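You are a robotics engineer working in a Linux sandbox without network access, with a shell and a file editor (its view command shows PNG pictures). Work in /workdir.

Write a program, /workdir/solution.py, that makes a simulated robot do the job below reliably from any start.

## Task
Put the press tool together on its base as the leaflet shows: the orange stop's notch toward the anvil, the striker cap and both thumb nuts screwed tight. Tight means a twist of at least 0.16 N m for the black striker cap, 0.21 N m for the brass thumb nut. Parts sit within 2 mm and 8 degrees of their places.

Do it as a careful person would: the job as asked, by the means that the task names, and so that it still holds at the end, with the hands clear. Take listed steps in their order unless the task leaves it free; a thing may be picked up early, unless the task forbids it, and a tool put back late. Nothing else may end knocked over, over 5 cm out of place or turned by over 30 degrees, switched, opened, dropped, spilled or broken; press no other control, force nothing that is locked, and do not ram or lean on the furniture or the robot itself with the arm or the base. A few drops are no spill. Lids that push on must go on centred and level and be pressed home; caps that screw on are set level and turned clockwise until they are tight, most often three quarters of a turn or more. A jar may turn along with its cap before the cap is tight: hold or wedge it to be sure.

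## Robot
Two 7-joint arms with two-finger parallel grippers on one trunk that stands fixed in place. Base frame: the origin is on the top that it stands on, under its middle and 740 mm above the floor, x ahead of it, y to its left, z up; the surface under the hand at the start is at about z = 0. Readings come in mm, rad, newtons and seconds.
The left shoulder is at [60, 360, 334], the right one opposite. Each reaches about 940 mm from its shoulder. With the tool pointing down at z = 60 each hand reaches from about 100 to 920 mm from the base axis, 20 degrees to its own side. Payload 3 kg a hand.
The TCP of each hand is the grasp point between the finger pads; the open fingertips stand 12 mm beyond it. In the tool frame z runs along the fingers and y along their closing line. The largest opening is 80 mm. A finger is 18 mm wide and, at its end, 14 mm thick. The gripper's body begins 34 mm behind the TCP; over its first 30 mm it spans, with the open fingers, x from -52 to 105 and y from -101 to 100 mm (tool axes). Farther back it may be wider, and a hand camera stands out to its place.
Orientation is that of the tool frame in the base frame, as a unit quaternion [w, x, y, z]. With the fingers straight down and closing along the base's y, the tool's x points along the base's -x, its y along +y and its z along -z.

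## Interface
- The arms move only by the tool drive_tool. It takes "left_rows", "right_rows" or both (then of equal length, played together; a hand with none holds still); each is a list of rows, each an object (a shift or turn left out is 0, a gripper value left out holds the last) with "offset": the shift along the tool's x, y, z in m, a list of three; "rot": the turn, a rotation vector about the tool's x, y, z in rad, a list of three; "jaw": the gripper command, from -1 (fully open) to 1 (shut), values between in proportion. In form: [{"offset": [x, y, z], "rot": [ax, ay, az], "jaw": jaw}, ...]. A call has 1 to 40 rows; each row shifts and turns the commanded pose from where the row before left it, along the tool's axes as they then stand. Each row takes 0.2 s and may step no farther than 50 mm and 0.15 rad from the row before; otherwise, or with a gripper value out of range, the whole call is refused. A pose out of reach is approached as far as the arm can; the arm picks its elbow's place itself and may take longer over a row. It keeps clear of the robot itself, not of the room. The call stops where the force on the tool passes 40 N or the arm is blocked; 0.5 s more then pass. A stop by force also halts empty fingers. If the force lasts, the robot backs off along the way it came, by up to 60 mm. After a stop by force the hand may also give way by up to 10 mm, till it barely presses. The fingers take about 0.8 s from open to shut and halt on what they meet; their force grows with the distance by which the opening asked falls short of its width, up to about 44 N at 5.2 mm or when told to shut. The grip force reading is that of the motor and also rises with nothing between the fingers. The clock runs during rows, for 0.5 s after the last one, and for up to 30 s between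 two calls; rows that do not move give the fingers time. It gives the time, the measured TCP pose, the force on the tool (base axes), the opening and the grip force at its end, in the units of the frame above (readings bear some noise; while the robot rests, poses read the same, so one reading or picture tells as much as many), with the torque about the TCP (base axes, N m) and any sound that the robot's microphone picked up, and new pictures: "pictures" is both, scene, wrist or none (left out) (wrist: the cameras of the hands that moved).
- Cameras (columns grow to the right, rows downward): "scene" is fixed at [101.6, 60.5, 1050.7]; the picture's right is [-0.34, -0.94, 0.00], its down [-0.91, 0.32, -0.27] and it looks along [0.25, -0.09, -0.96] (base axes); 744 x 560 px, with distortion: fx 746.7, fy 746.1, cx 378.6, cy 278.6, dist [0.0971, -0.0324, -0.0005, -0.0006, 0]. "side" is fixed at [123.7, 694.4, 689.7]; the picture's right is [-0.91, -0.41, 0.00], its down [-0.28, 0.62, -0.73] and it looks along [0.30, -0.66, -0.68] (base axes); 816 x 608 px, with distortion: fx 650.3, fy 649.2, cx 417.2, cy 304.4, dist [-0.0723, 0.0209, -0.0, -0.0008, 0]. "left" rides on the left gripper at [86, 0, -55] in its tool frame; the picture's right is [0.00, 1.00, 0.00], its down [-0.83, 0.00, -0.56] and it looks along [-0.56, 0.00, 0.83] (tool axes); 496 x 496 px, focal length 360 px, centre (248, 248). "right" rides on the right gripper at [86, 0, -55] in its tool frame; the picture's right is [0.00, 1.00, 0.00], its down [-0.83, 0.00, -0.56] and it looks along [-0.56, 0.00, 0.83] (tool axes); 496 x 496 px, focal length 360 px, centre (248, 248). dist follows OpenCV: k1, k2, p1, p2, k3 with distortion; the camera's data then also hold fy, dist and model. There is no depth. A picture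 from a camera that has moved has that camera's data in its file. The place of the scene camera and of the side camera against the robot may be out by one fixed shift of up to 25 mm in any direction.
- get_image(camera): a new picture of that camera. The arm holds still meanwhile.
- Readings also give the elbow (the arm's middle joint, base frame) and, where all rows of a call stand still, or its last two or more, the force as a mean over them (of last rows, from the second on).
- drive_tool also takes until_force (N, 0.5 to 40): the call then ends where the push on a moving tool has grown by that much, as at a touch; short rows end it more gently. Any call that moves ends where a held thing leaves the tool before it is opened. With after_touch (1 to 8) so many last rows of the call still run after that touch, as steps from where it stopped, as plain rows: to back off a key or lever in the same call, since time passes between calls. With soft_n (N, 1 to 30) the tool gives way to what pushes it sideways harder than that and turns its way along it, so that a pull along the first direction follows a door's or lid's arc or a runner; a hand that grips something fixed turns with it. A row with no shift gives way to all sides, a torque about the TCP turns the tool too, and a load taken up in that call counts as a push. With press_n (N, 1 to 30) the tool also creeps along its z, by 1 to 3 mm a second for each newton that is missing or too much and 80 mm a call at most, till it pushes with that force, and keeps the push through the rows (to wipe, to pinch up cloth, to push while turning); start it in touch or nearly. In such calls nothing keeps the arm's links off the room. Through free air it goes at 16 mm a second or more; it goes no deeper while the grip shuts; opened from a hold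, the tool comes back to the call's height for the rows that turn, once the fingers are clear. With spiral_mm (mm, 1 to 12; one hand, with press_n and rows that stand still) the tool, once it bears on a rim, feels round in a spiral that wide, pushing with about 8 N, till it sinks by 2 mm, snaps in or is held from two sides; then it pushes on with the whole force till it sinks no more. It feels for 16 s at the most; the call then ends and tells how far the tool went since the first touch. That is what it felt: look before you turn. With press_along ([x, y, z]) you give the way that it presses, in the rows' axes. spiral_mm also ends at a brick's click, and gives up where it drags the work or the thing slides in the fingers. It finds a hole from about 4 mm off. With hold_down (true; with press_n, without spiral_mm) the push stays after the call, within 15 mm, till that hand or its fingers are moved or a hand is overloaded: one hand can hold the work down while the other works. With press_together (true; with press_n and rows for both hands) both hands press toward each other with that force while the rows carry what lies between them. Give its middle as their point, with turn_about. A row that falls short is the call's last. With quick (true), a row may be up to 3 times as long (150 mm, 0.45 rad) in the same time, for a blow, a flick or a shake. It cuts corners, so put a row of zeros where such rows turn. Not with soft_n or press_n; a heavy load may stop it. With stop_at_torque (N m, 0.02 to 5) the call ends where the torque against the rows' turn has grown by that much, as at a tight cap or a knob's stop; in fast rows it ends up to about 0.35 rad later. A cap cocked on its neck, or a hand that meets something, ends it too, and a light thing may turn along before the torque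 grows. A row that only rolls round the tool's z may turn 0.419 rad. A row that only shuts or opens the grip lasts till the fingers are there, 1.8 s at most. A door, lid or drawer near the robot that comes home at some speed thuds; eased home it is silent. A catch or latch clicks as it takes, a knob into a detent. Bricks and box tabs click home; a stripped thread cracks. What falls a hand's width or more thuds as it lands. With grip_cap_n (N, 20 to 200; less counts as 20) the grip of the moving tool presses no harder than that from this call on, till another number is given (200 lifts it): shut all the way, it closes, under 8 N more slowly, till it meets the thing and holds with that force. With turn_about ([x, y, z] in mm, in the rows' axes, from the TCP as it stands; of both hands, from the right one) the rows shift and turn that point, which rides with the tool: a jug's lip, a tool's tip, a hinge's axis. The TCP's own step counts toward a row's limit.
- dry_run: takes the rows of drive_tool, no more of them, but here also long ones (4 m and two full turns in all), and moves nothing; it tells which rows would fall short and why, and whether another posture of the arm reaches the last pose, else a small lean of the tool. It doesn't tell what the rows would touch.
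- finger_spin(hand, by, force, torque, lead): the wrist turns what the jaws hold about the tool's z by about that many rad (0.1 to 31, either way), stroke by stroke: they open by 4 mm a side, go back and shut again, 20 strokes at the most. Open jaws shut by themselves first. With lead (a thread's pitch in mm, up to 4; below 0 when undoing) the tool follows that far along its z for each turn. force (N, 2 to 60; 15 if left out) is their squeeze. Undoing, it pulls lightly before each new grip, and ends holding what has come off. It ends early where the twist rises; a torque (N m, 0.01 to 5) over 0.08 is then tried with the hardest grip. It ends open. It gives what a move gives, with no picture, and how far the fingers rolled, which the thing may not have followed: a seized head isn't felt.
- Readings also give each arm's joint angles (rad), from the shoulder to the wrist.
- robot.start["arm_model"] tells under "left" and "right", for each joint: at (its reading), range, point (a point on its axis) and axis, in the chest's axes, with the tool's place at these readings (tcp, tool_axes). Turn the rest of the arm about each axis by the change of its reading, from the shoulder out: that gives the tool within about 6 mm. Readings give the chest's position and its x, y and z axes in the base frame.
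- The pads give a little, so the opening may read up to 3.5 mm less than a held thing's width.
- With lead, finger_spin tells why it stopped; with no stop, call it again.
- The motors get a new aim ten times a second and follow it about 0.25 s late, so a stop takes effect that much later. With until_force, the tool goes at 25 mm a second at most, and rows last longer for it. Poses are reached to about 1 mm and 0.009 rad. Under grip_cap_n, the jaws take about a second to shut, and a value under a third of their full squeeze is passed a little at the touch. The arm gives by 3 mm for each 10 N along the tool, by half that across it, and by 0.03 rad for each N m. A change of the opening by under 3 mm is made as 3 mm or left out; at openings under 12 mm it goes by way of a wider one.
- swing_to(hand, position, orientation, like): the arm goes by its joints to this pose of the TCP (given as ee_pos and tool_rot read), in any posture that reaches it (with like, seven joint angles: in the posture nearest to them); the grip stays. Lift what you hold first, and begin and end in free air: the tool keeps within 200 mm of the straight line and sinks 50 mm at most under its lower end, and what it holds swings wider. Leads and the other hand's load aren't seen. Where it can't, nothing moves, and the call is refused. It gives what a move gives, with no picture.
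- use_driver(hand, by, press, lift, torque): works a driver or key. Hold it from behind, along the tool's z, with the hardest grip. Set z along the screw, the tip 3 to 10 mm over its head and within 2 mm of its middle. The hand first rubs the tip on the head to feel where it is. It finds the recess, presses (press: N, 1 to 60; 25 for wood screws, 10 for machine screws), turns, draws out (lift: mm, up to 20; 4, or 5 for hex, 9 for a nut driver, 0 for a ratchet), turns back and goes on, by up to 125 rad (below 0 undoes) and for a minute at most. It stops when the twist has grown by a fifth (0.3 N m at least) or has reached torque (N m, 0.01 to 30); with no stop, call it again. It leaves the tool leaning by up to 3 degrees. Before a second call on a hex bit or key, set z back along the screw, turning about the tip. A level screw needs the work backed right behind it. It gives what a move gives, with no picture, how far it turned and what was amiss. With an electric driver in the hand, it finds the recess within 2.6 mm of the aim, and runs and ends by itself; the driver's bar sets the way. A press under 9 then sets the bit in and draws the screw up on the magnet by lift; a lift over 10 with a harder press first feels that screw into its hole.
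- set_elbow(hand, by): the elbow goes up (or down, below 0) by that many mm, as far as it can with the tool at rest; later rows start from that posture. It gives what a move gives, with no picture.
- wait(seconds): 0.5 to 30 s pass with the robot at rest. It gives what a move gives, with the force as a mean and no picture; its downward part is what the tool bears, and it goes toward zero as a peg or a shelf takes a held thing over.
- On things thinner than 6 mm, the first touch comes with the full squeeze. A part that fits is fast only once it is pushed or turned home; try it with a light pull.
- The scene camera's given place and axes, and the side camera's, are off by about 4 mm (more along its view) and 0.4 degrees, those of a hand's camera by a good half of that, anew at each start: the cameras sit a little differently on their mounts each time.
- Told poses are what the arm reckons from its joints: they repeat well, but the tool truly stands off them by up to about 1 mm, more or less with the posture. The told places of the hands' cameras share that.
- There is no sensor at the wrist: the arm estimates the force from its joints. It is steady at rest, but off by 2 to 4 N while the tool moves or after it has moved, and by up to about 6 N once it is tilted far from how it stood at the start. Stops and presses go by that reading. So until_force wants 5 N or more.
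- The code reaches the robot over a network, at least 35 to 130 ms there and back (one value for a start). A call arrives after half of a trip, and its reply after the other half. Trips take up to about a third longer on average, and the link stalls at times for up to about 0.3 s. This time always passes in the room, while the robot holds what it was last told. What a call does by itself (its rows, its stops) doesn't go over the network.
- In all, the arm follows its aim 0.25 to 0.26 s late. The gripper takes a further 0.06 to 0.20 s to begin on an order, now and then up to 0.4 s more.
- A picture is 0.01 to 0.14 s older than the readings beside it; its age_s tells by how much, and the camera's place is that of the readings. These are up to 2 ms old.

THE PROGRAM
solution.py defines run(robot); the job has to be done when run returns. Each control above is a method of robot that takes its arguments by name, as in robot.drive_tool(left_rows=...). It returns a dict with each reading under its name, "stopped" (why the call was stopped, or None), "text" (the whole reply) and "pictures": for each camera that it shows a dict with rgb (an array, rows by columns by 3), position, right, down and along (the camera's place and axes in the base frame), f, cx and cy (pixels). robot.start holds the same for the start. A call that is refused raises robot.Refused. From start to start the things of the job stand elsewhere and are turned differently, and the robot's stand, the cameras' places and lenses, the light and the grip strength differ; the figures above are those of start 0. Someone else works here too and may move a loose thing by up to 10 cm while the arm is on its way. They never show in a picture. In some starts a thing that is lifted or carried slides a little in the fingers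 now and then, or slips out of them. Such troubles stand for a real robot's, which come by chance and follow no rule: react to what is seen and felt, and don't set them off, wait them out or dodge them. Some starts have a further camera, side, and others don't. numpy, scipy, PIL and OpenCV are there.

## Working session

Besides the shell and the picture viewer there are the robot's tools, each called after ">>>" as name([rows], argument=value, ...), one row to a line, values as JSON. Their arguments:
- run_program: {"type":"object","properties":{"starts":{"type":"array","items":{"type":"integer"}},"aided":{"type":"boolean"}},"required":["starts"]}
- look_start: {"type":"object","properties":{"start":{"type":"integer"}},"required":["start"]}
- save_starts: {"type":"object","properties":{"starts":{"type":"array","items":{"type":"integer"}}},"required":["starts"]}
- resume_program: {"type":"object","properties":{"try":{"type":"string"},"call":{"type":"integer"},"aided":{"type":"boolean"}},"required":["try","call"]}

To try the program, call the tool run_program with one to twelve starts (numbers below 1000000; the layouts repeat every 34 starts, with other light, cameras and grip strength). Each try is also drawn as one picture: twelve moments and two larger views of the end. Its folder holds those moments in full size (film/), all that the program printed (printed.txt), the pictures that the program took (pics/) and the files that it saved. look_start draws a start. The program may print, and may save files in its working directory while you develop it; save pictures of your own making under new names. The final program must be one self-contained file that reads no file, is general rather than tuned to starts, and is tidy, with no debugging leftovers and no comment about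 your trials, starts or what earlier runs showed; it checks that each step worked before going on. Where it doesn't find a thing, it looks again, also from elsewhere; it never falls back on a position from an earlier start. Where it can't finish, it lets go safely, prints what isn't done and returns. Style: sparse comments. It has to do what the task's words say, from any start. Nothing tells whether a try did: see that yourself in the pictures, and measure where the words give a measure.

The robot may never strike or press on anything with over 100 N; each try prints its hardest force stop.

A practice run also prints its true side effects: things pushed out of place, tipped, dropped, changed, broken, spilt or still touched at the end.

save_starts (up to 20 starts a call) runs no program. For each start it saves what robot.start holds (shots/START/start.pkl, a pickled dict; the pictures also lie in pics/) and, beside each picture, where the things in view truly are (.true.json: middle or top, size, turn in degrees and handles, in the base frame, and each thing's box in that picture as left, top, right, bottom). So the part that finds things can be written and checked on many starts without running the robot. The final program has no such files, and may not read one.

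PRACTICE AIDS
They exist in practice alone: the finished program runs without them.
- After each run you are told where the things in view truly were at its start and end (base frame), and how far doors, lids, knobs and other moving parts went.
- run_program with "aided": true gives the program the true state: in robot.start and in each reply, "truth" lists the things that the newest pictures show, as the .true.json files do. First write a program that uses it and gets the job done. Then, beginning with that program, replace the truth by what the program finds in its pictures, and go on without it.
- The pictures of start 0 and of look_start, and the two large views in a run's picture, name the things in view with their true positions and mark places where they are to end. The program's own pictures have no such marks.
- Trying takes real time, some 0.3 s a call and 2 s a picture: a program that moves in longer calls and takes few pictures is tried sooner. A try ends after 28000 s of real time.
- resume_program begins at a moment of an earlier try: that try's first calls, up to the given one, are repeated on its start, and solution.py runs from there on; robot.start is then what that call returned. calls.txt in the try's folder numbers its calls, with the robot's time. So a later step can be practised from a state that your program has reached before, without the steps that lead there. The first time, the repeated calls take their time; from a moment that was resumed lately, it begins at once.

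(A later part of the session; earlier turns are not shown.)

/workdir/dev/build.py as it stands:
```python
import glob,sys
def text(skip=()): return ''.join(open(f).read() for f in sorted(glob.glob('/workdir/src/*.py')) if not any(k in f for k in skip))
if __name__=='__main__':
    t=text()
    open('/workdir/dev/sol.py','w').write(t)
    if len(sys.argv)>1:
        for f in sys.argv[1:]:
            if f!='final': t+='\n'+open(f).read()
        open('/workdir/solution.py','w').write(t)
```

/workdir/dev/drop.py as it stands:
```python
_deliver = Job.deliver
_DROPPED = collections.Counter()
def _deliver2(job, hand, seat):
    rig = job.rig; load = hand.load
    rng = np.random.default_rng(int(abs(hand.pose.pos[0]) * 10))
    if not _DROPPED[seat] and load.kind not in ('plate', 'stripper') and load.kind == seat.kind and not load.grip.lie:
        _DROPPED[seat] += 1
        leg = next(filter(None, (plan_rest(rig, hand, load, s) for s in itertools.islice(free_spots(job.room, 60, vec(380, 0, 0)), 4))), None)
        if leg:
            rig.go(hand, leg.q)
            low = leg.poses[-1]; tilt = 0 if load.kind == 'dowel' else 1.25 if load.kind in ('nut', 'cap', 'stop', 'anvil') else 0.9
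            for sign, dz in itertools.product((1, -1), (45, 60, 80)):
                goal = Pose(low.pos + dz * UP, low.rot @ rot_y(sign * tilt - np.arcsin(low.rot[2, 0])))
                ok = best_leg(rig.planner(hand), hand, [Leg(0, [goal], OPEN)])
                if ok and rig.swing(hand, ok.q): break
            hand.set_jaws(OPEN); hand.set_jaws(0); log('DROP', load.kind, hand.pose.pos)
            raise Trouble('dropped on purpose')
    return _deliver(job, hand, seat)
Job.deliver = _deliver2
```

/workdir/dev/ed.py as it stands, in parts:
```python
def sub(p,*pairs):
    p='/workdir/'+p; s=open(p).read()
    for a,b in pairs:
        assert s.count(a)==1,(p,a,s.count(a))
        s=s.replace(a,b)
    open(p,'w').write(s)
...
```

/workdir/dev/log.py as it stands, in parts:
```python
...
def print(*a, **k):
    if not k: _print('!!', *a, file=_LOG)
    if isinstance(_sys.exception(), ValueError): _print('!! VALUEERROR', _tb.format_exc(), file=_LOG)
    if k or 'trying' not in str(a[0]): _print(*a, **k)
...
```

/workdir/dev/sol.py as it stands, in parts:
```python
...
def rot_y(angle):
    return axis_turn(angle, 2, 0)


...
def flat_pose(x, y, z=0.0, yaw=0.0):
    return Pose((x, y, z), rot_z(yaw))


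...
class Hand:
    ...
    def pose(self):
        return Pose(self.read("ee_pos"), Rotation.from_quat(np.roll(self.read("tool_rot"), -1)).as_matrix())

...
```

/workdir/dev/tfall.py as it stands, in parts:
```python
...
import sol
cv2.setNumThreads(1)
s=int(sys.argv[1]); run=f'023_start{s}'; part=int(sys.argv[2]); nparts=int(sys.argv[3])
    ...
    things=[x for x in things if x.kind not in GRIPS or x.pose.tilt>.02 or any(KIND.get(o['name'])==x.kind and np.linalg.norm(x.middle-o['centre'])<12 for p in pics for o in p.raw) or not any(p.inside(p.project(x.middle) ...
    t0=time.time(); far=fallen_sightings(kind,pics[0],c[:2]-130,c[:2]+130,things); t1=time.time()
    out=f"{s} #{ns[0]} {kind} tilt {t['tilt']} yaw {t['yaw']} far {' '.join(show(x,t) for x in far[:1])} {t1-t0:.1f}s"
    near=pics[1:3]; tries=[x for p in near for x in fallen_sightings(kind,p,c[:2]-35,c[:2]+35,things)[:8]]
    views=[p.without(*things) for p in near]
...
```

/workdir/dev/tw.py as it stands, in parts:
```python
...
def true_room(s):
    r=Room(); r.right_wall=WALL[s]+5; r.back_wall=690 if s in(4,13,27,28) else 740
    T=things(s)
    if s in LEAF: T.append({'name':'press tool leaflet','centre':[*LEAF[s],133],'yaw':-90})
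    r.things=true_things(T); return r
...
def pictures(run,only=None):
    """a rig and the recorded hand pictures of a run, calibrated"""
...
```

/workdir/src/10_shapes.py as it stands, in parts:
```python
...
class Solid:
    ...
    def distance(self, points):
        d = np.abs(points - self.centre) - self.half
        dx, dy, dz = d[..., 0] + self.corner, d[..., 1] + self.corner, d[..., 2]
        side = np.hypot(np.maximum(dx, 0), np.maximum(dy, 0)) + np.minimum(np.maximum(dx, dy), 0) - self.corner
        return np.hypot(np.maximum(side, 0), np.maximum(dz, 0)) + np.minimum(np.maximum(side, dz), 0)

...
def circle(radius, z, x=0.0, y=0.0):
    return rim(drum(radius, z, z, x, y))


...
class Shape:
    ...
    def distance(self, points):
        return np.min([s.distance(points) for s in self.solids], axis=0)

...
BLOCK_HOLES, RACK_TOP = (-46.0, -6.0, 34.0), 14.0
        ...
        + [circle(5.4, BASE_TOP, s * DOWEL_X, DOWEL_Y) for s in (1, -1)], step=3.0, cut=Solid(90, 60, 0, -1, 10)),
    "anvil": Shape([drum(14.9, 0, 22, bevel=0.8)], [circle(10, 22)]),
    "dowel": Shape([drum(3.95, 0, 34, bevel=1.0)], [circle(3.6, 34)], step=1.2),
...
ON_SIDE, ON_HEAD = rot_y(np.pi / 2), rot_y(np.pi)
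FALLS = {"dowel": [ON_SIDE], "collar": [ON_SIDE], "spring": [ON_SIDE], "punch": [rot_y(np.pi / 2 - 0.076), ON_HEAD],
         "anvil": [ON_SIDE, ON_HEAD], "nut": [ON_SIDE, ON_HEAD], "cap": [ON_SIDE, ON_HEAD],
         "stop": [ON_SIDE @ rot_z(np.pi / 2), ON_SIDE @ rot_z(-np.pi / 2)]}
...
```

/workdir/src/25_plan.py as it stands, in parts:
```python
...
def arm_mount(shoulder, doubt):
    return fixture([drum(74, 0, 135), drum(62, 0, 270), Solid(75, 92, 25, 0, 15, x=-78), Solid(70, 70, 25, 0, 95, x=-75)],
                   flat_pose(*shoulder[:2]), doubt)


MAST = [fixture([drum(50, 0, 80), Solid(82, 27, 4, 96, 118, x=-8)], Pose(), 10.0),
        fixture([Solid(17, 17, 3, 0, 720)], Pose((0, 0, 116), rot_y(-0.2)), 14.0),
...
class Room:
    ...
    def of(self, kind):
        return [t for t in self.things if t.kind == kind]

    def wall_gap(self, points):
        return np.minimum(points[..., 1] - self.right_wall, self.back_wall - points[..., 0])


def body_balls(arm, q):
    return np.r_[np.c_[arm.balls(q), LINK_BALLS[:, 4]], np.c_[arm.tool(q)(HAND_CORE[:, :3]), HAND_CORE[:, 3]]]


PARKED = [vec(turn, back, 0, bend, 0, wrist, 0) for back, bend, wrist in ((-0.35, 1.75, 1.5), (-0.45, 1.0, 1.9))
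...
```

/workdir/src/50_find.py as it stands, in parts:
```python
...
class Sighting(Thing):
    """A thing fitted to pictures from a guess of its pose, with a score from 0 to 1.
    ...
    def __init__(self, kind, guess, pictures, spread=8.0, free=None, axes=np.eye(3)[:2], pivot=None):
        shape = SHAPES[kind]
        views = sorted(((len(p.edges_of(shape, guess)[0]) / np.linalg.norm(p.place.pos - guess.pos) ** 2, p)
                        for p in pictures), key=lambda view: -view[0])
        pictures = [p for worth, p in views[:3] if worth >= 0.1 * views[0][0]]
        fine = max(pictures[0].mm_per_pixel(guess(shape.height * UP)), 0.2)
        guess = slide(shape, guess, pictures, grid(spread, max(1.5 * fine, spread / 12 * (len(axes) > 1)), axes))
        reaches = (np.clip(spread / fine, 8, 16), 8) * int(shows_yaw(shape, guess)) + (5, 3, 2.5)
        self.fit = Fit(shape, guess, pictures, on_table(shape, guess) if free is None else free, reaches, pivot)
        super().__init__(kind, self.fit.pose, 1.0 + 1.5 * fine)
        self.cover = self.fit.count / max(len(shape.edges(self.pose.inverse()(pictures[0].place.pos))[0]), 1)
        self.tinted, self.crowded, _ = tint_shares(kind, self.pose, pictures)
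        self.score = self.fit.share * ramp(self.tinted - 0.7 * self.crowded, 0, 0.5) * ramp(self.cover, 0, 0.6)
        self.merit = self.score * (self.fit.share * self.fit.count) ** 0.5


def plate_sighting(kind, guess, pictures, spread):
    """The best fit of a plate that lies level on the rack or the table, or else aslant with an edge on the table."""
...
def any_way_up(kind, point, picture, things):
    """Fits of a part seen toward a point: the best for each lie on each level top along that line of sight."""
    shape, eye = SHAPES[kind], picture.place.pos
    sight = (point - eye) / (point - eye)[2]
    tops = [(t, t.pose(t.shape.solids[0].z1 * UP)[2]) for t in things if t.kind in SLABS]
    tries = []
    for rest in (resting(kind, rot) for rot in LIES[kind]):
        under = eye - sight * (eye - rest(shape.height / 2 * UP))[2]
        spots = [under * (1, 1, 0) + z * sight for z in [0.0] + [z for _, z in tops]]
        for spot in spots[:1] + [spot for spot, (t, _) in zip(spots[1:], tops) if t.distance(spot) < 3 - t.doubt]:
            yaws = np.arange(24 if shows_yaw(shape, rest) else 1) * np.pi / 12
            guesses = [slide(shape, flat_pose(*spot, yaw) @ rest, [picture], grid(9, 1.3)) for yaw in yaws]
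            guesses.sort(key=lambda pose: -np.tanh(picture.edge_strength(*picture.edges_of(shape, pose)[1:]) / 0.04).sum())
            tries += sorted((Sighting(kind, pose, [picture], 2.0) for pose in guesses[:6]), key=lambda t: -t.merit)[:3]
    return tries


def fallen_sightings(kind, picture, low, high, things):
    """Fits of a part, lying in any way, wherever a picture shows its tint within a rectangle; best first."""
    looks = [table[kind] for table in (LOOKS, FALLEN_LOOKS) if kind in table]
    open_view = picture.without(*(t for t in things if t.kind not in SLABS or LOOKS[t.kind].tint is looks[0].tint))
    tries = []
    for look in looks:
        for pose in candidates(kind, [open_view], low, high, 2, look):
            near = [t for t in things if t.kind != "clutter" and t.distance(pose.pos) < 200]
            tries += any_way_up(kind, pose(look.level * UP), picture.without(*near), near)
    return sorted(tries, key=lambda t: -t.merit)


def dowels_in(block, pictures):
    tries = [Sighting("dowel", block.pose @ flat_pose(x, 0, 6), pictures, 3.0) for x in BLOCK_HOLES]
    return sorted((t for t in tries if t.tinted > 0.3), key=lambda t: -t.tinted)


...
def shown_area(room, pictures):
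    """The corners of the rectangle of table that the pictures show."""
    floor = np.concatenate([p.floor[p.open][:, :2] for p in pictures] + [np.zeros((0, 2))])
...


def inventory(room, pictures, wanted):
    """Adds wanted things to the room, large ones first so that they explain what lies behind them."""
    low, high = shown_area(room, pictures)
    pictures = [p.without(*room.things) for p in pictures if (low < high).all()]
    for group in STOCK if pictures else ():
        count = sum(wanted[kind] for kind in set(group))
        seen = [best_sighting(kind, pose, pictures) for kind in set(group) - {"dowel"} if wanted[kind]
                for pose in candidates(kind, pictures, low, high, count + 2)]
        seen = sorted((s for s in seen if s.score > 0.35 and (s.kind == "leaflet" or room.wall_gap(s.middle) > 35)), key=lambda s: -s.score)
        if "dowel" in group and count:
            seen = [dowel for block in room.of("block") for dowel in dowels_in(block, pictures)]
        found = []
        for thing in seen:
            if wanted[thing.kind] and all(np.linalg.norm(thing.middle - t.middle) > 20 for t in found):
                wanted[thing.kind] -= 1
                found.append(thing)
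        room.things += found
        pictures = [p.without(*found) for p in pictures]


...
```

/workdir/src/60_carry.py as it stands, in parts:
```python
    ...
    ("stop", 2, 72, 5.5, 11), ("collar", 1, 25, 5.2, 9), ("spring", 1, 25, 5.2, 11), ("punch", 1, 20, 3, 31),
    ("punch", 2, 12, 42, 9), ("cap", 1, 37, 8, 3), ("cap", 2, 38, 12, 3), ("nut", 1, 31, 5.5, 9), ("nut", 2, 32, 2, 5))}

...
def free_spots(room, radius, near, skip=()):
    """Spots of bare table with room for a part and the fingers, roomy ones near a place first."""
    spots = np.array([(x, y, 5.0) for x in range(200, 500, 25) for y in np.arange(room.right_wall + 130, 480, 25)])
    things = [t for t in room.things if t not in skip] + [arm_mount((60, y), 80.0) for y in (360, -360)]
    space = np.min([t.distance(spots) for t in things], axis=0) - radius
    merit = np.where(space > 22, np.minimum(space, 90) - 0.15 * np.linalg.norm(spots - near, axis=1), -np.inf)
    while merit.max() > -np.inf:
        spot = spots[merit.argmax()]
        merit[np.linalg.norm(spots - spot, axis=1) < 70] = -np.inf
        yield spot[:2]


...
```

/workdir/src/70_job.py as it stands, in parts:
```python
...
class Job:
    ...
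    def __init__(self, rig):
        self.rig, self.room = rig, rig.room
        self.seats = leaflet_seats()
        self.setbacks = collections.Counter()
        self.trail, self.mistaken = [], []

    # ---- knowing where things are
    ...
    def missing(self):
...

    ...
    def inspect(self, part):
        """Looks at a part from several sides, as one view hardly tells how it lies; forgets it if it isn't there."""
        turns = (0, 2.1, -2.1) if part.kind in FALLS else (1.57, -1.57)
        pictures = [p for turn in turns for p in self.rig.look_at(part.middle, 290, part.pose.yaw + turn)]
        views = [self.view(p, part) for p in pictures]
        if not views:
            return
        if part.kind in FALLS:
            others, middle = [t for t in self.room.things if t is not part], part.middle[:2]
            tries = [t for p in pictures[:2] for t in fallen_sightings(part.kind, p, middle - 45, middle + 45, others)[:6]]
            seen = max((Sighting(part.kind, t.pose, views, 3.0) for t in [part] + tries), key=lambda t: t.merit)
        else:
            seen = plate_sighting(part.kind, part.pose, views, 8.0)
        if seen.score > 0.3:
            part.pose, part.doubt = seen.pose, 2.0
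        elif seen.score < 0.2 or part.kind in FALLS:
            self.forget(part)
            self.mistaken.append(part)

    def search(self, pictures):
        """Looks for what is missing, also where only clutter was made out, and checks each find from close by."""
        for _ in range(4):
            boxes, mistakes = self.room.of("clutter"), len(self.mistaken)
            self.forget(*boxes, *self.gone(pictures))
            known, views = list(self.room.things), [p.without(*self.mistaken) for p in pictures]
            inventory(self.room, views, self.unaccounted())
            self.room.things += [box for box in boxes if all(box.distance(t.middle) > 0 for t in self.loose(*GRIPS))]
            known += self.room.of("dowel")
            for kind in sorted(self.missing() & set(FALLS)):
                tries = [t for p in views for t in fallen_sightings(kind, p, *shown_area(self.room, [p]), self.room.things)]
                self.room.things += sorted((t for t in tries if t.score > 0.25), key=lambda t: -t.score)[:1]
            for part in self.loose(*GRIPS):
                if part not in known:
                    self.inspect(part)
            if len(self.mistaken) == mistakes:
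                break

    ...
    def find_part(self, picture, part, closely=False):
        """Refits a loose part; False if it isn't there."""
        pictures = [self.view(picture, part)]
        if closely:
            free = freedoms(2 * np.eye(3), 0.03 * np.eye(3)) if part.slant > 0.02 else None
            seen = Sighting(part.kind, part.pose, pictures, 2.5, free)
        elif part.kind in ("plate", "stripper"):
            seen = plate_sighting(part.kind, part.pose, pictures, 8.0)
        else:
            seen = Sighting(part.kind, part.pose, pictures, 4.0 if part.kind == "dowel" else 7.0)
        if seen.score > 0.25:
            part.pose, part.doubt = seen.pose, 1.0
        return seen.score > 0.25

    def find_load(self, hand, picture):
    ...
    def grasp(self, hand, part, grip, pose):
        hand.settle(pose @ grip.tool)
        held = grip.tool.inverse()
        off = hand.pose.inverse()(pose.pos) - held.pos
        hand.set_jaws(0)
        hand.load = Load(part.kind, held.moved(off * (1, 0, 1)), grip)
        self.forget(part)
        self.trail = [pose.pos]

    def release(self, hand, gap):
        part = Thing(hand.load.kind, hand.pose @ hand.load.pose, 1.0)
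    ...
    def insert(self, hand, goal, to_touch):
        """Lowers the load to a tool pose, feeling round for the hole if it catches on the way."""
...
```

```bash
cd /workdir && sed -n '1140,1215p;1665,1725p' runs/024_start77/log.txt | grep -v -E "swing" | cut -c1-260
```

```text
  #723 t1244.3 drive r [ 541.2 -444.4   22.6] F [-1.5 -0.1 -0.8] Tz -0.03 gap 39.2 25.9   
  #724 t1245.6 drive r [ 544.4 -425.5   79.4] F [-1.6 -0.6 -3.8] Tz -0.27 gap 39.2 25.7   
> deliver right seat:cap
  #730 pic right
< HELD cap true-grasp [-2.1 -4.9  3.2] tilt 114 seen-true [ 2.   4.9 -3.4] tilt 0 sh 0.20
< find_load -> False 0.4s
< find_base -> True <base [357.5  26.8  60.8] tilt 0 s0.09 sh0.98 n61 t0.25 c0.01 err [-0.5  0.8 -0.2] true tilt 0> 0.1s
  #731 t1254.8 drive r [361.2  29.4 142.4] F [-0.9  1.8 -5.2] Tz 0.11 gap 39.2 25.8   
  #732 pic right
< HELD cap true-grasp [-1.3 -4.7  2.9] tilt 114 seen-true [ 1.1  4.7 -3.1] tilt 0 sh 0.20
< find_load -> False 0.4s
  #733 t1256.2 drive r [360.2  28.5 142.3] F [-0.9  1.9 -4.6] Tz 0.14 gap 39.2 25.9   
  #734 t1257.0 drive r [360.7  29.3 142.3] F [-1.4  1.6 -3.9] Tz 0.19 gap 39.2 25.5   
  #735 t1258.0 drive r [360.5  29.2 141.8] F [-0.9  3.  -1.7] Tz 0.23 gap 39.2 25.4 {'until_force': 10} the force on the tool changed by as much as was asked; the c 
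  #736 t1275.2 drive r [361.5  26.6 141. ] F [-1.2  2.9  3.5] Tz 0.35 gap 39.0 25.5 {'press_n': 12, 'spiral_mm': 3}  
< insert -> False 0.1s
  #737 t1275.9 drive r [359.9  25.5 153.5] F [-2.2  3.2 -5.4] Tz 0.32 gap 39.0 25.5   
!! the cap did not go in; trying again
> recover seat:cap
  #738 t1277.5 wait r [359.9  25.6 153.4] F [-2.2  3.2 -5.5] Tz 0.31 gap 39.0 25.4 {'seconds': 1.0}  
> deliver right seat:cap
  #740 pic right
< HELD cap true-grasp [ 0.4 -5.3  2.5] tilt 103 seen-true [-2.1  5.3 -0.3] tilt 25 sh 0.30
< find_load -> False 0.5s
< find_base -> True <base [357.2  26.8  60.8] tilt 0 s0.10 sh0.90 n62 t0.28 c0.00 err [-0.8  0.8 -0.2] true tilt 0> 0.1s
  #741 t1280.1 drive r [360.   29.1 142.7] F [-1.2  2.5 -4.5] Tz 0.19 gap 39.0 25.8   
  #742 pic right
< HELD cap true-grasp [ 0.3 -5.5  2.3] tilt 104 seen-true [-0.6  5.5 -2.3] tilt 0 sh 0.16
< find_load -> False 0.4s
  #743 t1281.5 drive r [360.8  29.4 141.8] F [-2.1  1.6 -5.3] Tz 0.13 gap 39.0 25.1   
  #744 t1282.5 drive r [361.   29.5 140.9] F [-1.2  1.6 -3.8] Tz 0.12 gap 39.0 25.2 {'until_force': 10} the force on the tool changed by as much as was asked; the c 
  #745 t1299.7 drive r [361.3  27.  141. ] F [2.  3.6 3.8] Tz 0.25 gap 39.0 25.3 {'press_n': 12, 'spiral_mm': 3}  
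< insert -> False 0.0s
  #746 t1300.5 drive r [360.2  26.4 153.1] F [-0.8  2.  -5.1] Tz 0.07 gap 39.0 25.6   
!! the cap did not go in; trying again
> recover seat:cap
  #747 t1302.0 wait r [360.4  26.4 153.2] F [-0.6  1.9 -4.9] Tz 0.05 gap 39.0 25.6 {'seconds': 1.0}  
> deliver right seat:cap
> put_down right
< direct_pick -> [leg(right 0.6 gap 60) grip(38 0.0 askew 0.0 lie 0) leg(right 0.7 gap 46)] 0.5s
  #751 t1307.0 drive r [202.3  67.7  48.3] F [-0.7  1.4 -4.2] Tz 0.14 gap 39.0 25.1   
  #752 t1309.0 drive r [201.3  67.4  22.9] F [-2.3  0.4 -2.7] Tz 0.18 gap 39.0 25.6 {'until_force': 7} the force on the tool changed by as much as was asked; the c 
  #753 t1310.0 drive r [201.3  67.4  22.9] F [-2.3  0.6 -3.1] Tz 0.18 gap 51.0 0.1   
  #754 t1311.2 drive r [215.6  91.8  69.7] F [-1.3 -0.1 -3.8] Tz 0.01 gap 51.0 0.0   
  #757 pic right
  #759 pic right
  #761 pic right
< inspect <cap [202.1  56.8   0. ]> [<cap [202.1  56.8  16. ] tilt 0 s0.39 sh0.39 n309 t0.86 c0.02 err [-2.9  1.8  0. ] true tilt 128>] kept 4.5s
< direct_pick -> [leg(left 1.7 gap 60) grip(38 0.0 askew 0.0 lie 0) leg(left 0.7 gap 46)] 0.4s
> pick <cap [202.1  56.8   0. ]> leg(left 1.7 gap 60) grip(38 0.0 askew 0.0 lie 0) leg(left 0.7 gap 46)
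  #762 t1333.8 drive l [528.5 359.2 625.6] F [-0.1 -0.5 -0.8] Tz 0.11 gap 60.0 0.0   
  #766 pic left
< find_part -> True <cap [209.  58.  16.] tilt 0 s0.29 sh0.29 n103 t1.00 c0.03 err [4. 3. 0.] true tilt 128> 0.1s
< direct_pick -> [leg(left 1.3 gap 60) grip(38 0.0 askew 0.0 lie 0) leg(left 0.5 gap 46)] 0.4s
> pick <cap [209.  58.   0.]> leg(left 1.3 gap 60) grip(38 0.0 askew 0.0 lie 0) leg(left 0.5 gap 46)
  #767 t1341.6 drive l [202.2  56.3  77.1] F [-0.3  0.5 -0.5] Tz 0.03 gap 60.0 0.1   
  #769 pic left
< find_part -> True <cap [208.5  57.4  16. ] tilt 0 s0.35 sh0.35 n105 t1.00 c0.02 err [3.5 2.4 0. ] true tilt 128> 0.1s
  #770 t1344.1 drive l [209.2  57.1  42.4] F [ 1.2 -1.3  1.2] Tz 0.03 gap 60.0 0.0   
  #1137 pic right
< find_part -> True <nut [195.1  62.   15.7] tilt 90 s0.59 sh0.59 n74 t0.88 c0.00 err [-0.9  0.   0.7] true tilt 90> 0.1s
  #1138 t1890.2 drive r [195.   70.7  45.4] F [-2.4  2.7 -2. ] Tz -0.03 gap 53.0 0.0   
  #1139 t1891.8 drive r [195.   71.   19.8] F [-2.  -0.2 -1.2] Tz 0.0 gap 53.0 0.1 {'until_force': 12}  
  #1140 pic right
< find_part -> True <nut [195.7  63.9  15.7] tilt 90 s0.35 sh0.35 n70 t0.81 c0.14 err [-0.3  1.9  0.7] true tilt 90> 0.1s
  #1141 t1892.8 drive r [195.9  72.3  20.5] F [-1.   0.7 -2.3] Tz -0.11 gap 53.0 0.1   
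  #1142 t1893.5 drive r [194.6  73.1  20.3] F [-0.4  1.3 -1.8] Tz -0.14 gap 53.0 0.0   
  #1143 t1894.7 drive r [194.6  73.2  20.3] F [-0.4  1.5 -1.6] Tz -0.13 gap 29.2 26.1   
  #1144 t1895.9 drive r [195.2  86.2  77.1] F [-2.6  2.5 -2.5] Tz -0.09 gap 29.2 25.9   
> deliver right seat:nut
  #1150 pic right
< HELD nut true-grasp [-2.5 -0.2  2.1] tilt 3 seen-true [ 2.1  0.2 -1.5] tilt 0 sh 0.50
< find_load -> True 0.0s
< find_base -> True <base [356.1  26.6  60.8] tilt 0 s0.46 sh0.97 n160 t0.80 c0.03 err [-0.9 -0.4 -0.2] true tilt 0> 0.2s
  #1151 t1907.6 drive r [350.7 -35.7 143.7] F [ 0.8  2.2 -1.9] Tz 0.35 gap 29.2 25.3   
  #1152 pic right
< HELD nut true-grasp [-1.9 -0.1  2.4] tilt 3 seen-true [ 1.5  0.1 -1.7] tilt 0 sh 0.50
< find_load -> True 0.0s
  #1153 t1909.2 drive r [352. -36. 133.] F [ 0.3  3.6 -0.4] Tz 0.35 gap 29.2 26.8 {'until_force': 10} the force on the tool changed by as much as was asked; the c 
  #1154 t1914.2 drive r [352.  -36.  132.9] F [-0.1  2.9 -1.5] Tz 0.35 gap 29.2 26.0 {'press_n': 12, 'spiral_mm': 3} it sank and bears again, or is held from two sides; the comm 
< insert -> False 0.0s
  #1155 t1915.1 drive r [352.1 -35.6 157.9] F [ 0.7  2.  -1.2] Tz 0.24 gap 0.0 18.8  the held thing left the tool; the commanded pose is now the  
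!! the nut did not go in; trying again
> recover seat:nut
  #1156 t1916.7 wait r [352.1 -35.5 157.9] F [ 0.7  1.8 -1.5] Tz 0.23 gap 0.0 18.5 {'seconds': 1.0}  
  #1157 t1918.2 drive r [352.1 -35.5 157.9] F [ 0.6  1.9 -1.4] Tz 0.23 gap 79.6 0.1   
  #1159 pic right
< find_base -> True <base [355.   24.9  60.8] tilt 0 s0.39 sh0.97 n117 t0.64 c0.08 err [-1.  -0.1 -0.2] true tilt 0> 0.2s
< height_over_seat -> 7.40 <nut [344.9 -34.1 119.4] tilt 0 s0.99 sh0.99 n74 t0.86 c0.29 err [-1.1 -0.1 -1.6] true tilt 0> <nut [344.9 -34.1 119.2] tilt 0 s0.99 sh0.99 n74 t0.86 c0.29 err [-1.1 -0.1 -1.8] true tilt 0> 0.1s
< measure -> -1.40 0.5s
> tighten seat:nut
  #1160 t1924.8 drive r [394.1 -60.1 272.6] F [-2.6  2.  -1. ] Tz -0.08 gap 39.6 0.0   
  #1162 pic right
< find_base -> True <base [355.2  24.7  60.8] tilt 0 s0.28 sh0.95 n92 t0.72 c0.05 err [-0.8 -0.3 -0.2] true tilt 0> 0.2s
  #1163 t1927.2 drive r [344.9 -34.2 148.9] F [-1.1  1.8 -0.3] Tz -0.04 gap 39.6 0.0   
  #1164 t1928.5 drive r [345.2 -34.  131.4] F [-2.1  0.7  1.7] Tz 0.0 gap 39.6 0.0 {'until_force': 12}  
  #1165 t1929.3 drive r [345.1 -34.  131.4] F [-2.   0.5  1.8] Tz 0.01 gap 39.6 0.0   
  #1166 t1930.2 drive r [344.5 -34.3 129.9] F [0.7 2.9 0.1] Tz -0.01 gap 29.2 25.6   
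  #1167 t1932.0 drive r [345.9 -34.  129.4] F [0.7 5.8 0.8] Tz -0.09 gap 29.2 26.3 {'stop_at_torque': 0.3}  
  #1168 t1933.4 drive r [345.9 -34.1 129.3] F [-2.2  1.   0.9] Tz -0.06 gap 40.2 0.0   
  #1169 t1935.2 drive r [345.3 -34.8 129.6] F [-1.8  1.1 -0.1] Tz -0.15 gap 40.2 0.1   
  #1170 t1936.3 drive r [345.3 -34.3 129.7] F [-1.7  3.4 -0.2] Tz -0.1 gap 29.2 25.5   
  #1171 t1938.1 drive r [345.7 -34.3 129.1] F [-0.2  4.9 -0.3] Tz -0.03 gap 29.2 26.3 {'stop_at_torque': 0.3}  
  #1172 t1939.5 drive r [345.4 -34.4 129. ] F [-2.4  0.7 -0.3] Tz -0.01 gap 40.2 0.0   
  #1173 t1941.3 drive r [344.7 -34.7 129.4] F [-2.   1.1 -1.2] Tz 0.01 gap 40.2 0.0   
  #1174 t1942.5 drive r [344.8 -34.4 129.6] F [-2.2  2.7 -0.9] Tz 0.05 gap 29.2 26.7   
  #1175 t1944.2 drive r [345.7 -34.  129. ] F [0.8 5.5 0.3] Tz 0.01 gap 29.2 26.4 {'stop_at_torque': 0.3}  
  #1176 t1945.2 drive r [345.1 -35.  128.9] F [-2.1  2.1 -0.6] Tz -0.01 gap 40.2 0.0   
  #1177 t1947.0 drive r [344.7 -34.1 128.3] F [-1.3  1.2 -2.3] Tz -0.08 gap 40.2 0.0   
  #1178 t1948.1 drive r [344.7 -34.1 128.3] F [-1.3  1.8 -2.4] Tz -0.06 gap 29.2 25.7   
  #1179 t1949.9 drive r [345.8 -34.  127.8] F [-1.5  4.8 -0.6] Tz -0.07 gap 29.2 26.0 {'stop_at_torque': 0.3}  
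  #1180 t1951.3 drive r [345.9 -34.  127.7] F [-3.2  1.2 -0.4] Tz -0.03 gap 40.2 0.1   
```

```bash
cd /workdir && cat dev/ed.py && cat > /tmp/e.py <<'E'
import sys; sys.path.insert(0,'/workdir/dev')
from ed import *
sub('src/10_shapes.py',
 ('[circle(10, 22)]','[circle(9.5, 22)]'),
 ('"cap": [ON_SIDE, ON_HEAD],','"cap": [ON_SIDE, rot_y(2.24), ON_HEAD],'))
sub('src/60_carry.py',
 ('("cap", 1, 37, 8, 3), ("cap", 2, 38, 12, 3), ("nut", 1, 31, 5.5, 9), ("nut", 2, 32, 2, 5))}',
  '("cap", 1, 37, 8, 3), ("cap", 2, 38, 9, -1), ("cap", 3, 38, 12, 3),\n    ("nut", 1, 31, 5.5, 9), ("nut", 2, 32, 2, 5))}'),
 ('''    things = [t for t in room.things if t not in skip] + [arm_mount((60, y), 80.0) for y in (360, -360)]
''','''    things = [t for t in room.things if t not in skip] + both_mounts(80.0)
'''))
sub('src/25_plan.py',
 ('''MAST = [fixture''','''def both_mounts(doubt):
    return [arm_mount((60, y), doubt) for y in (360, -360)]


MAST = [fixture'''),
 ('''self.back_wall - points[..., 0])
''','''self.back_wall - points[..., 0])

    def workable(self, points):
        """Which points of the top are far enough from its edges and from the robot for a hand to get there."""
        inside = (self.wall_gap(points) > 30) & (points[..., 0] > -20) & (points[..., 1] < 720)
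        return inside & np.all([t.distance(points) > 0 for t in MAST[:1] + both_mounts(30.0)], axis=0)
'''))
sub('src/50_find.py',
 ('''self.merit = self.score * (self.fit.share * self.fit.count) ** 0.5''',
  '''self.merit = self.score * (self.fit.share * self.fit.count) ** 0.5 * (0.9 if self.lie else 1)'''),
 ('''def fallen_sightings(kind, picture, low, high, things):''','''def fallen_sightings(kind, picture, low, high, room, things):'''),
 ('''    tries = []
    for look in looks:
''','''    open_view.open = open_view.open & room.workable(open_view.floor)
    tries = []
    for look in looks:
'''),
 ('''    return sorted(tries, key=lambda t: -t.merit)
''','''    return sorted((t for t in tries if room.workable(t.middle)), key=lambda t: -t.merit)
'''),
 ('''    tries = [Sighting("dowel", block.pose @ flat_pose(x, 0, 6), pictures, 3.0) for x in BLOCK_HOLES]
    return sorted((t for t in tries if t.tinted > 0.3), key=lambda t: -t.tinted)
''','''    """The dowels that stand in the block, whichever way round it is; the clearest first."""
    tries = [Sighting("dowel", block.pose @ flat_pose(s * x, 0, 6), pictures, 3.0) for x in BLOCK_HOLES for s in (1, -1)]
    return sorted((t for t in tries if t.tinted > 0.3 and t.cover > 0.4 and t.fit.share > 0.35),
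                  key=lambda t: -t.tinted * t.fit.share)
'''),
 ('''        seen = sorted((s for s in seen if s.score > 0.35 and (s.kind == "leaflet" or room.wall_gap(s.middle) > 35)), key=lambda s: -s.score)
''','''        seen = [s for s in seen if s.score > 0.35 and (s.kind == "leaflet" or room.workable(s.middle))]
        seen.sort(key=lambda s: -s.score)
'''),
 ('''> 20 for t in found):''','''> 20 for t in found + room.of(thing.kind)):'''))
sub('src/70_job.py',
 ('''        if not views:
            return
        if part.kind in FALLS:
            others, middle = [t for t in self.room.things if t is not part], part.middle[:2]
            tries = [t for p in pictures[:2] for t in fallen_sightings(part.kind, p, middle - 45, middle + 45, others)[:6]]
            seen = max((Sighting(part.kind, t.pose, views, 3.0) for t in [part] + tries), key=lambda t: t.merit)
        else:
            seen = plate_sighting(part.kind, part.pose, views, 8.0)
        if seen.score > 0.3:
            part.pose, part.doubt = seen.pose, 2.0
        elif seen.score < 0.2 or part.kind in FALLS:
''','''        if not views and not part.lie:
            return
        if part.kind in FALLS:
            others, middle = [t for t in self.room.things if t is not part], part.middle[:2]
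            tries = [t for p in pictures[:2] for t in fallen_sightings(part.kind, p, middle - 45, middle + 45, self.room, others)[:6]]
            seen = max((Sighting(part.kind, t.pose, views, 3.0) for t in [part] + tries if views), key=lambda t: t.merit, default=None)
        else:
            seen = plate_sighting(part.kind, part.pose, views, 8.0)
        if seen and seen.score > 0.3:
            part.pose, part.doubt = seen.pose, 2.0
        elif part.kind in FALLS or seen.score < 0.2:
'''),
 ('''            for kind in sorted(self.missing() & set(FALLS)):
                tries = [t for p in views for t in fallen_sightings(kind, p, *shown_area(self.room, [p]), self.room.things)]
''','''            for kind in sorted(self.missing() & self.handled & set(FALLS)):
                tries = [t for p in views for t in fallen_sightings(kind, p, *shown_area(self.room, [p]), self.room, self.room.things)]
'''),
 ('''        self.trail, self.mistaken = [], []
''','''        self.trail, self.mistaken, self.handled = [], [], set()
'''),
 ('''        self.trail = [pose.pos]
''','''        self.trail = [pose.pos]
        self.handled.add(part.kind)
'''),
 ('''        if seen.score > 0.25:
            part.pose, part.doubt = seen.pose, 1.0
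        return seen.score > 0.25
''','''        there = seen.score > (0.15 if part.lie else 0.25)
        if there:
            part.pose, part.doubt = seen.pose, 1.0
        return there
'''))
E
python3 /tmp/e.py && python3 dev/build.py && grep -n "handled" src/*.py
```

```text
def sub(p,*pairs):
    p='/workdir/'+p; s=open(p).read()
    for a,b in pairs:
        assert s.count(a)==1,(p,a,s.count(a))
        s=s.replace(a,b)
    open(p,'w').write(s)
def between(p,a,b,new):
    p='/workdir/'+p; s=open(p).read(); i=s.index(a); j=s.index(b,i) if b else len(s)
    open(p,'w').write(s[:i]+new+s[j:])
src/70_job.py:15:        self.trail, self.mistaken, self.handled = [], [], set()
src/70_job.py:95:            for kind in sorted(self.missing() & self.handled & set(FALLS)):
src/70_job.py:243:        self.handled.add(part.kind)
```

```bash
cd /workdir && cat > /tmp/e.py <<'E'
import sys; sys.path.insert(0,'/workdir/dev')
from ed import *
sub('src/70_job.py',
 ('sorted(self.missing() & self.handled & set(FALLS)):','sorted(self.missing() & set(FALLS)) if self.trail else ():'),
 ('self.trail, self.mistaken, self.handled = [], [], set()','self.trail, self.mistaken = [], []'),
 ('        self.handled.add(part.kind)\n',''))
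E
python3 /tmp/e.py && python3 dev/build.py && cat > /tmp/t4.py <<'E'
import sys; sys.path.insert(0,'/workdir/dev')
from tw import *
out=[]
for s in range(34):
    r=true_room(s)
    for t in r.things:
        if t.kind=='leaflet': continue
        m=t.middle; d=min(x.distance(m) for x in both_mounts(0)); out.append((round(d),round(r.wall_gap(m)),round(m[0]),round(m[1]),round(MAST[0].distance(m)),s,t.kind,bool(r.workable(m))))
for k in range(3): print(sorted(out,key=lambda o:o[k])[:5])
print(sorted(out,key=lambda o:-o[3])[:3]); print(sorted(out,key=lambda o:o[4])[:3]); print([o for o in out if not o[-1]])
E
python3 /tmp/t4.py; sed -i 's/fallen_sightings(kind,pics\[0\],c\[:2\]-130,c\[:2\]+130,things)/fallen_sightings(kind,pics[0],c[:2]-130,c[:2]+130,ROOM,things)/; s/c\[:2\]+35,things)/c[:2]+35,ROOM,things)/; s/^cv2.setNumThreads(1)/cv2.setNumThreads(1); ROOM=Room(); ROOM.right_wall=-640; ROOM.back_wall=745/' dev/tfall.py; (OMP_NUM_THREADS=1 python3 dev/tfall.py 75 0 1 > /tmp/a.txt & OMP_NUM_THREADS=1 python3 dev/tfall.py 83 0 1 > /tmp/b.txt; wait); cat /tmp/a.txt /tmp/b.txt
```

```text
[(39, 304, 141, -281, 254, 4, 'punch', True), (47, 579, 133, -456, 415, 2, 'nut', True), (47, 287, 143, -448, 410, 21, 'nut', True), (48, 202, 179, -333, 318, 23, 'nut', True), (54, 326, 139, -259, 234, 27, 'punch', True)]
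[(338, 82, 350, -653, 680, 21, 'spring', True), (295, 91, 380, -544, 599, 17, 'nut', True), (317, 122, 447, -413, 534, 7, 'spring', True), (355, 128, 463, -507, 616, 24, 'nut', True), (477, 134, 606, -285, 589, 0, 'nut', True)]
[(91, 408, 7, -177, 117, 27, 'cap', True), (99, 463, 57, -172, 121, 13, 'nut', True), (160, 422, 69, -113, 72, 22, 'punch', True), (156, 432, 73, -603, 547, 15, 'anvil', True), (155, 417, 76, -118, 80, 3, 'anvil', True)]
[(381, 233, 507, 443, 597, 18, 'plate', True), (273, 342, 398, 439, 523, 23, 'stop', True), (375, 234, 506, 415, 577, 3, 'plate', True)]
[(220, 582, 83, -53, 38, 13, 'nut', True), (220, 590, 89, 55, 45, 7, 'nut', True), (240, 576, 114, 41, 61, 28, 'spring', True)]
[]
75 #95 stop tilt 0 yaw 179.0 far [L0 e3 y179 s0.83 m8.9 t0.86] 4.8s | joint [L0 e1 y179 s0.45 m4.9 t0.87] [L2 e7 y-165 s0.33 m2.8 t0.75] 13.0s
75 #123 nut tilt 0 yaw 113.0 far [L0 e1 y0 s0.70 m5.1 t0.94] 1.9s | joint [L0 e1 y0 s0.69 m7.0 t0.95] [L2 e1 y0 s0.34 m2.6 t0.89] 3.8s
75 #157 nut tilt 0 yaw 19.0 far [L0 e2 y0 s0.78 m6.0 t0.95] 1.0s | joint [L0 e0 y0 s0.82 m9.1 t0.97] [L2 e0 y0 s0.39 m3.2 t0.90] 3.8s
75 #185 cap tilt 0 yaw 116.0 far [L0 e2 y0 s0.78 m7.2 t0.85] 1.4s | joint [L0 e1 y0 s0.71 m8.7 t0.90] [L1 e4 y-26 s0.38 m3.5 t0.81] 4.9s
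75 #211 collar tilt 0 yaw 37.0 far [L0 e1 y0 s0.94 m8.1 t0.86] 1.8s | joint [L0 e1 y0 s0.65 m6.7 t0.94] [L1 e2 y-127 s0.45 m3.8 t0.86] 4.6s
75 #252 spring tilt 90 yaw -146.0 far [L1 e2 y-58 s0.66 m4.7 t0.99] 1.2s | joint [L1 e1 y-56 s0.64 m6.5 t0.96] [L1 e1 y124 s0.64 m6.5 t0.96] 3.9s
75 #296 dowel tilt 90 yaw -42.0 far [L1 e2 y-133 s0.70 m4.8 t0.72] 3.1s | joint [L1 e1 y-133 s0.53 m4.5 t0.72] [L1 e1 y49 s0.49 m4.0 t0.68] 6.3s
75 #325 dowel tilt 90 yaw -3.0 far [L1 e4 y87 s0.50 m2.9 t0.64] 2.7s | joint [L1 e1 y-95 s0.52 m4.4 t0.72] [L1 e5 y87 s0.41 m3.8 t0.38] 6.8s
75 #351 punch tilt 0 yaw -178.0 far [L1 e148 y80 s0.43 m3.2 t0.90] 4.4s | joint [L1 e43 y83 s0.36 m3.4 t0.97] [L1 e42 y-103 s0.35 m3.3 t0.73] 9.6s
75 #394 nut tilt 0 yaw 0.0 far [L0 e1 y0 s0.72 m5.2 t0.91] 1.0s | joint [L0 e0 y0 s0.74 m7.8 t0.95] [L2 e1 y0 s0.37 m2.9 t0.88] 2.8s
75 #421 anvil tilt 90 yaw -28.0 far [L1 e4 y153 s0.69 m5.0 t0.93] 0.9s | joint [L1 e1 y64 s0.65 m6.1 t0.88] [L1 e1 y-116 s0.62 m5.6 t0.88] 2.8s
75 #445 nut tilt 0 yaw 15.0 far [L0 e3 y0 s0.91 m7.4 t0.91] 0.8s | joint [L0 e1 y0 s0.77 m7.6 t0.97] [L1 e8 y-163 s0.41 m2.9 t0.90] 2.9s
75 #473 cap tilt 180 yaw 137.0 far [L3 e2 y0 s0.66 m5.3 t0.92] 3.4s | joint [L3 e1 y0 s0.68 m7.7 t0.91] [L1 e3 y63 s0.39 m3.4 t0.93] 7.1s
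75 #498 collar tilt 0 yaw 165.0 far [L0 e0 y0 s0.81 m6.7 t0.82] 1.1s | joint [L0 e1 y0 s0.84 m9.9 t0.93] [L1 e2 y-113 s0.48 m4.1 t0.83] 3.2s
75 #529 punch tilt 86 yaw -137.0 far [L1 e134 y-38 s0.18 m1.1 t0.53] 2.2s | joint [L1 e2 y135 s0.48 m5.4 t0.48] [L1 e2 y-46 s0.28 m2.5 t0.49] 5.1s
75 #557 nut tilt 0 yaw 15.0 far [L0 e3 y0 s0.76 m6.0 t0.91] 1.3s | joint [L0 e1 y0 s0.78 m8.4 t0.95] [L1 e8 y143 s0.34 m2.5 t0.84] 2.8s
75 #594 collar tilt 90 yaw 10.0 far [L1 e1 y-80 s0.78 m5.9 t0.90] 0.6s | joint [L1 e1 y-81 s0.75 m8.3 t0.89] [L1 e1 y99 s0.75 m8.3 t0.89] 2.4s
83 #108 stop tilt 0 yaw 120.0 far [L0 e1 y120 s0.86 m9.5 t0.94] 3.5s | joint [L0 e1 y120 s0.64 m8.5 t0.90] [L2 e8 y-60 s0.43 m4.6 t0.90] 7.8s
83 #139 nut tilt 0 yaw 38.0 far [L0 e1 y0 s0.86 m6.9 t0.98] 1.0s | joint [L0 e0 y0 s0.73 m7.6 t0.97] [L2 e3 y0 s0.42 m3.5 t0.89] 3.1s
83 #182 nut tilt 0 yaw 113.0 far [L0 e1 y0 s1.00 m8.6 t0.96] 2.0s | joint [L0 e1 y0 s0.86 m9.7 t0.99] [L1 e8 y-138 s0.40 m3.1 t0.94] 3.1s
83 #211 collar tilt 0 yaw 7.0 far [L0 e1 y0 s0.95 m8.4 t0.87] 1.6s | joint [L0 e0 y0 s0.71 m7.7 t0.93] [L1 e1 y-125 s0.50 m4.5 t0.85] 4.9s
83 #241 collar tilt 0 yaw 168.0 far [L0 e0 y0 s1.00 m8.9 t0.88] 1.0s | joint [L0 e1 y0 s0.92 m11.3 t0.96] [L1 e0 y25 s0.57 m5.4 t0.90] 4.9s
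83 #372 punch tilt 0 yaw 138.0 far [L1 e131 y-83 s0.48 m3.5 t0.75] 4.2s | joint [L0 e1 y0 s0.78 m11.3 t0.99] [L2 e1 y0 s0.08 m0.8 t0.17] 6.8s
83 #402 dowel tilt 90 yaw -72.0 far [L1 e2 y12 s0.62 m4.1 t0.58] 2.4s | joint [L1 e2 y16 s0.59 m5.4 t0.48] [L1 e3 y-150 s0.53 m4.8 t0.48] 5.6s
83 #430 dowel tilt 90 yaw 84.0 far [L1 e149 y-89 s0.45 m2.5 t0.83] 3.4s | joint [L1 e1 y-4 s0.74 m7.5 t0.67] [L1 e1 y175 s0.69 m6.6 t0.68] 7.0s
83 #493 stop tilt 0 yaw -60.0 far [L0 e1 y-61 s0.89 m9.9 t0.88] 3.9s | joint [L0 e1 y-61 s0.72 m10.1 t0.90] [L2 e13 y-61 s0.35 m3.1 t0.80] 9.6s
83 #516 nut tilt 0 yaw 113.0 far [L1 e162 y-179 s0.51 m3.3 t0.91] 1.5s | joint 0.2s
83 #551 collar tilt 0 yaw -78.0 far [L1 e167 y-1 s0.45 m2.9 t0.73] 1.5s | joint [L0 e1 y0 s0.78 m8.0 t0.95] [L1 e1 y-66 s0.62 m5.2 t0.93] 2.8s
83 #574 collar tilt 90 yaw -120.0 far [L1 e1 y151 s0.89 m7.2 t0.95] 1.5s | joint [L1 e2 y150 s0.79 m8.2 t0.94] [L1 e2 y-30 s0.79 m8.2 t0.94] 2.4s
83 #599 punch tilt 86 yaw 95.0 far [L1 e2 y-168 s0.67 m6.4 t0.49] 2.3s | joint [L1 e1 y-171 s0.64 m8.3 t0.63] [L1 e2 y15 s0.36 m3.5 t0.55] 7.5s
83 #668 cap tilt 0 yaw 166.0 far [L0 e1 y0 s0.91 m9.0 t0.87] 3.2s | joint [L0 e1 y0 s0.77 m9.8 t0.93] [L2 e7 y-157 s0.36 m3.3 t0.82] 5.4s
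83 #732 stop tilt 0 yaw -120.0 far [L0 e2 y-120 s0.87 m9.6 t0.87] 3.1s | joint [L0 e1 y-120 s0.89 m13.9 t0.95] [L1 e6 y60 s0.48 m5.5 t0.92] 9.4s
83 #758 nut tilt 0 yaw 154.0 far [L0 e2 y0 s0.97 m8.3 t0.98] 0.7s | joint [L0 e1 y0 s0.80 m8.7 t0.98] [L2 e1 y0 s0.38 m3.0 t0.92] 2.4s
83 #787 collar tilt 0 yaw -21.0 far [L0 e1 y0 s0.96 m8.6 t0.89] 1.1s | joint [L0 e1 y0 s0.76 m8.5 t0.94] [L1 e1 y175 s0.46 m3.9 t0.86] 4.1s
```

```bash
cd /workdir && sed -i 's/MAST\[:1\] + both_mounts(30.0)/MAST[:1] + both_mounts(20.0)/' src/25_plan.py && grep -h "calls 351 \|calls 529 " runs/023_start75/log.txt | cut -c1-220; grep -h "calls 516 \|calls 372 \|calls 430 \|calls 551 " runs/023_start83/log.txt | cut -c1-220; python3 dev/build.py dev/log.py dev/drop.py
```

```text
DROP punch foot 136 tilt 0.0 -> {'name': 'steel punch', 'centre': [449.0, -111.0, 34.0], 'size': [20.0, 20.0, 67.0], 'yaw': -178.0, 'tilt': 0, 'foot_top_z': [0.0, 67.0]} moved 56 calls 351 359
DROP punch foot 78 tilt 0.8 -> {'name': 'steel punch', 'centre': [171.0, 531.0, 9.0], 'size': [20.0, 20.0, 67.0], 'yaw': -137.0, 'tilt': 86, 'foot_top_z': [-8.0, 25.0]} moved 367 calls 529 535
DROP punch foot 81 tilt 0.0 -> {'name': 'steel punch', 'centre': [286.0, -83.0, 34.0], 'size': [20.0, 20.0, 67.0], 'yaw': 138.0, 'tilt': 0, 'foot_top_z': [0.0, 67.0]} moved 45 calls 372 379
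DROP dowel foot 111 tilt 0.0 -> {'name': 'steel dowel', 'centre': [367.0, -57.0, 4.0], 'size': [8.0, 8.0, 34.0], 'yaw': 84.0, 'tilt': 90, 'foot_top_z': [-1.0, 10.0]} moved 17 calls 430 438
DROP nut foot 130 tilt 0.8 -> {'name': 'brass thumb nut', 'centre': [446.0, -7.0, 8.0], 'size': [32.0, 32.0, 16.0], 'yaw': 113.0, 'tilt': 0, 'foot_top_z': [0.0, 16.0]} moved 88 calls 516 524
DROP collar foot 126 tilt 0.5 -> {'name': 'black stop collar', 'centre': [274.0, -122.0, 13.0], 'size': [26.0, 26.0, 26.0], 'yaw': -78.0, 'tilt': 0, 'foot_top_z': [0.0, 26.0]} moved 119 calls 551 557
```

```bash
cd /workdir && python3 dev/build.py dev/log.py && (for s in 3 9; do OMP_NUM_THREADS=1 timeout 500 python3 dev/blind.py $s 2>&1 | tail -2 | cut -c1-200 & done; wait)
```

```text
3 31s swings 68 rests 0 picks 14 worst 4.0 refused 0 The press tool is together. | 
9 37s swings 73 rests 0 picks 14 worst 4.2 refused 0 The press tool is together. | 
```

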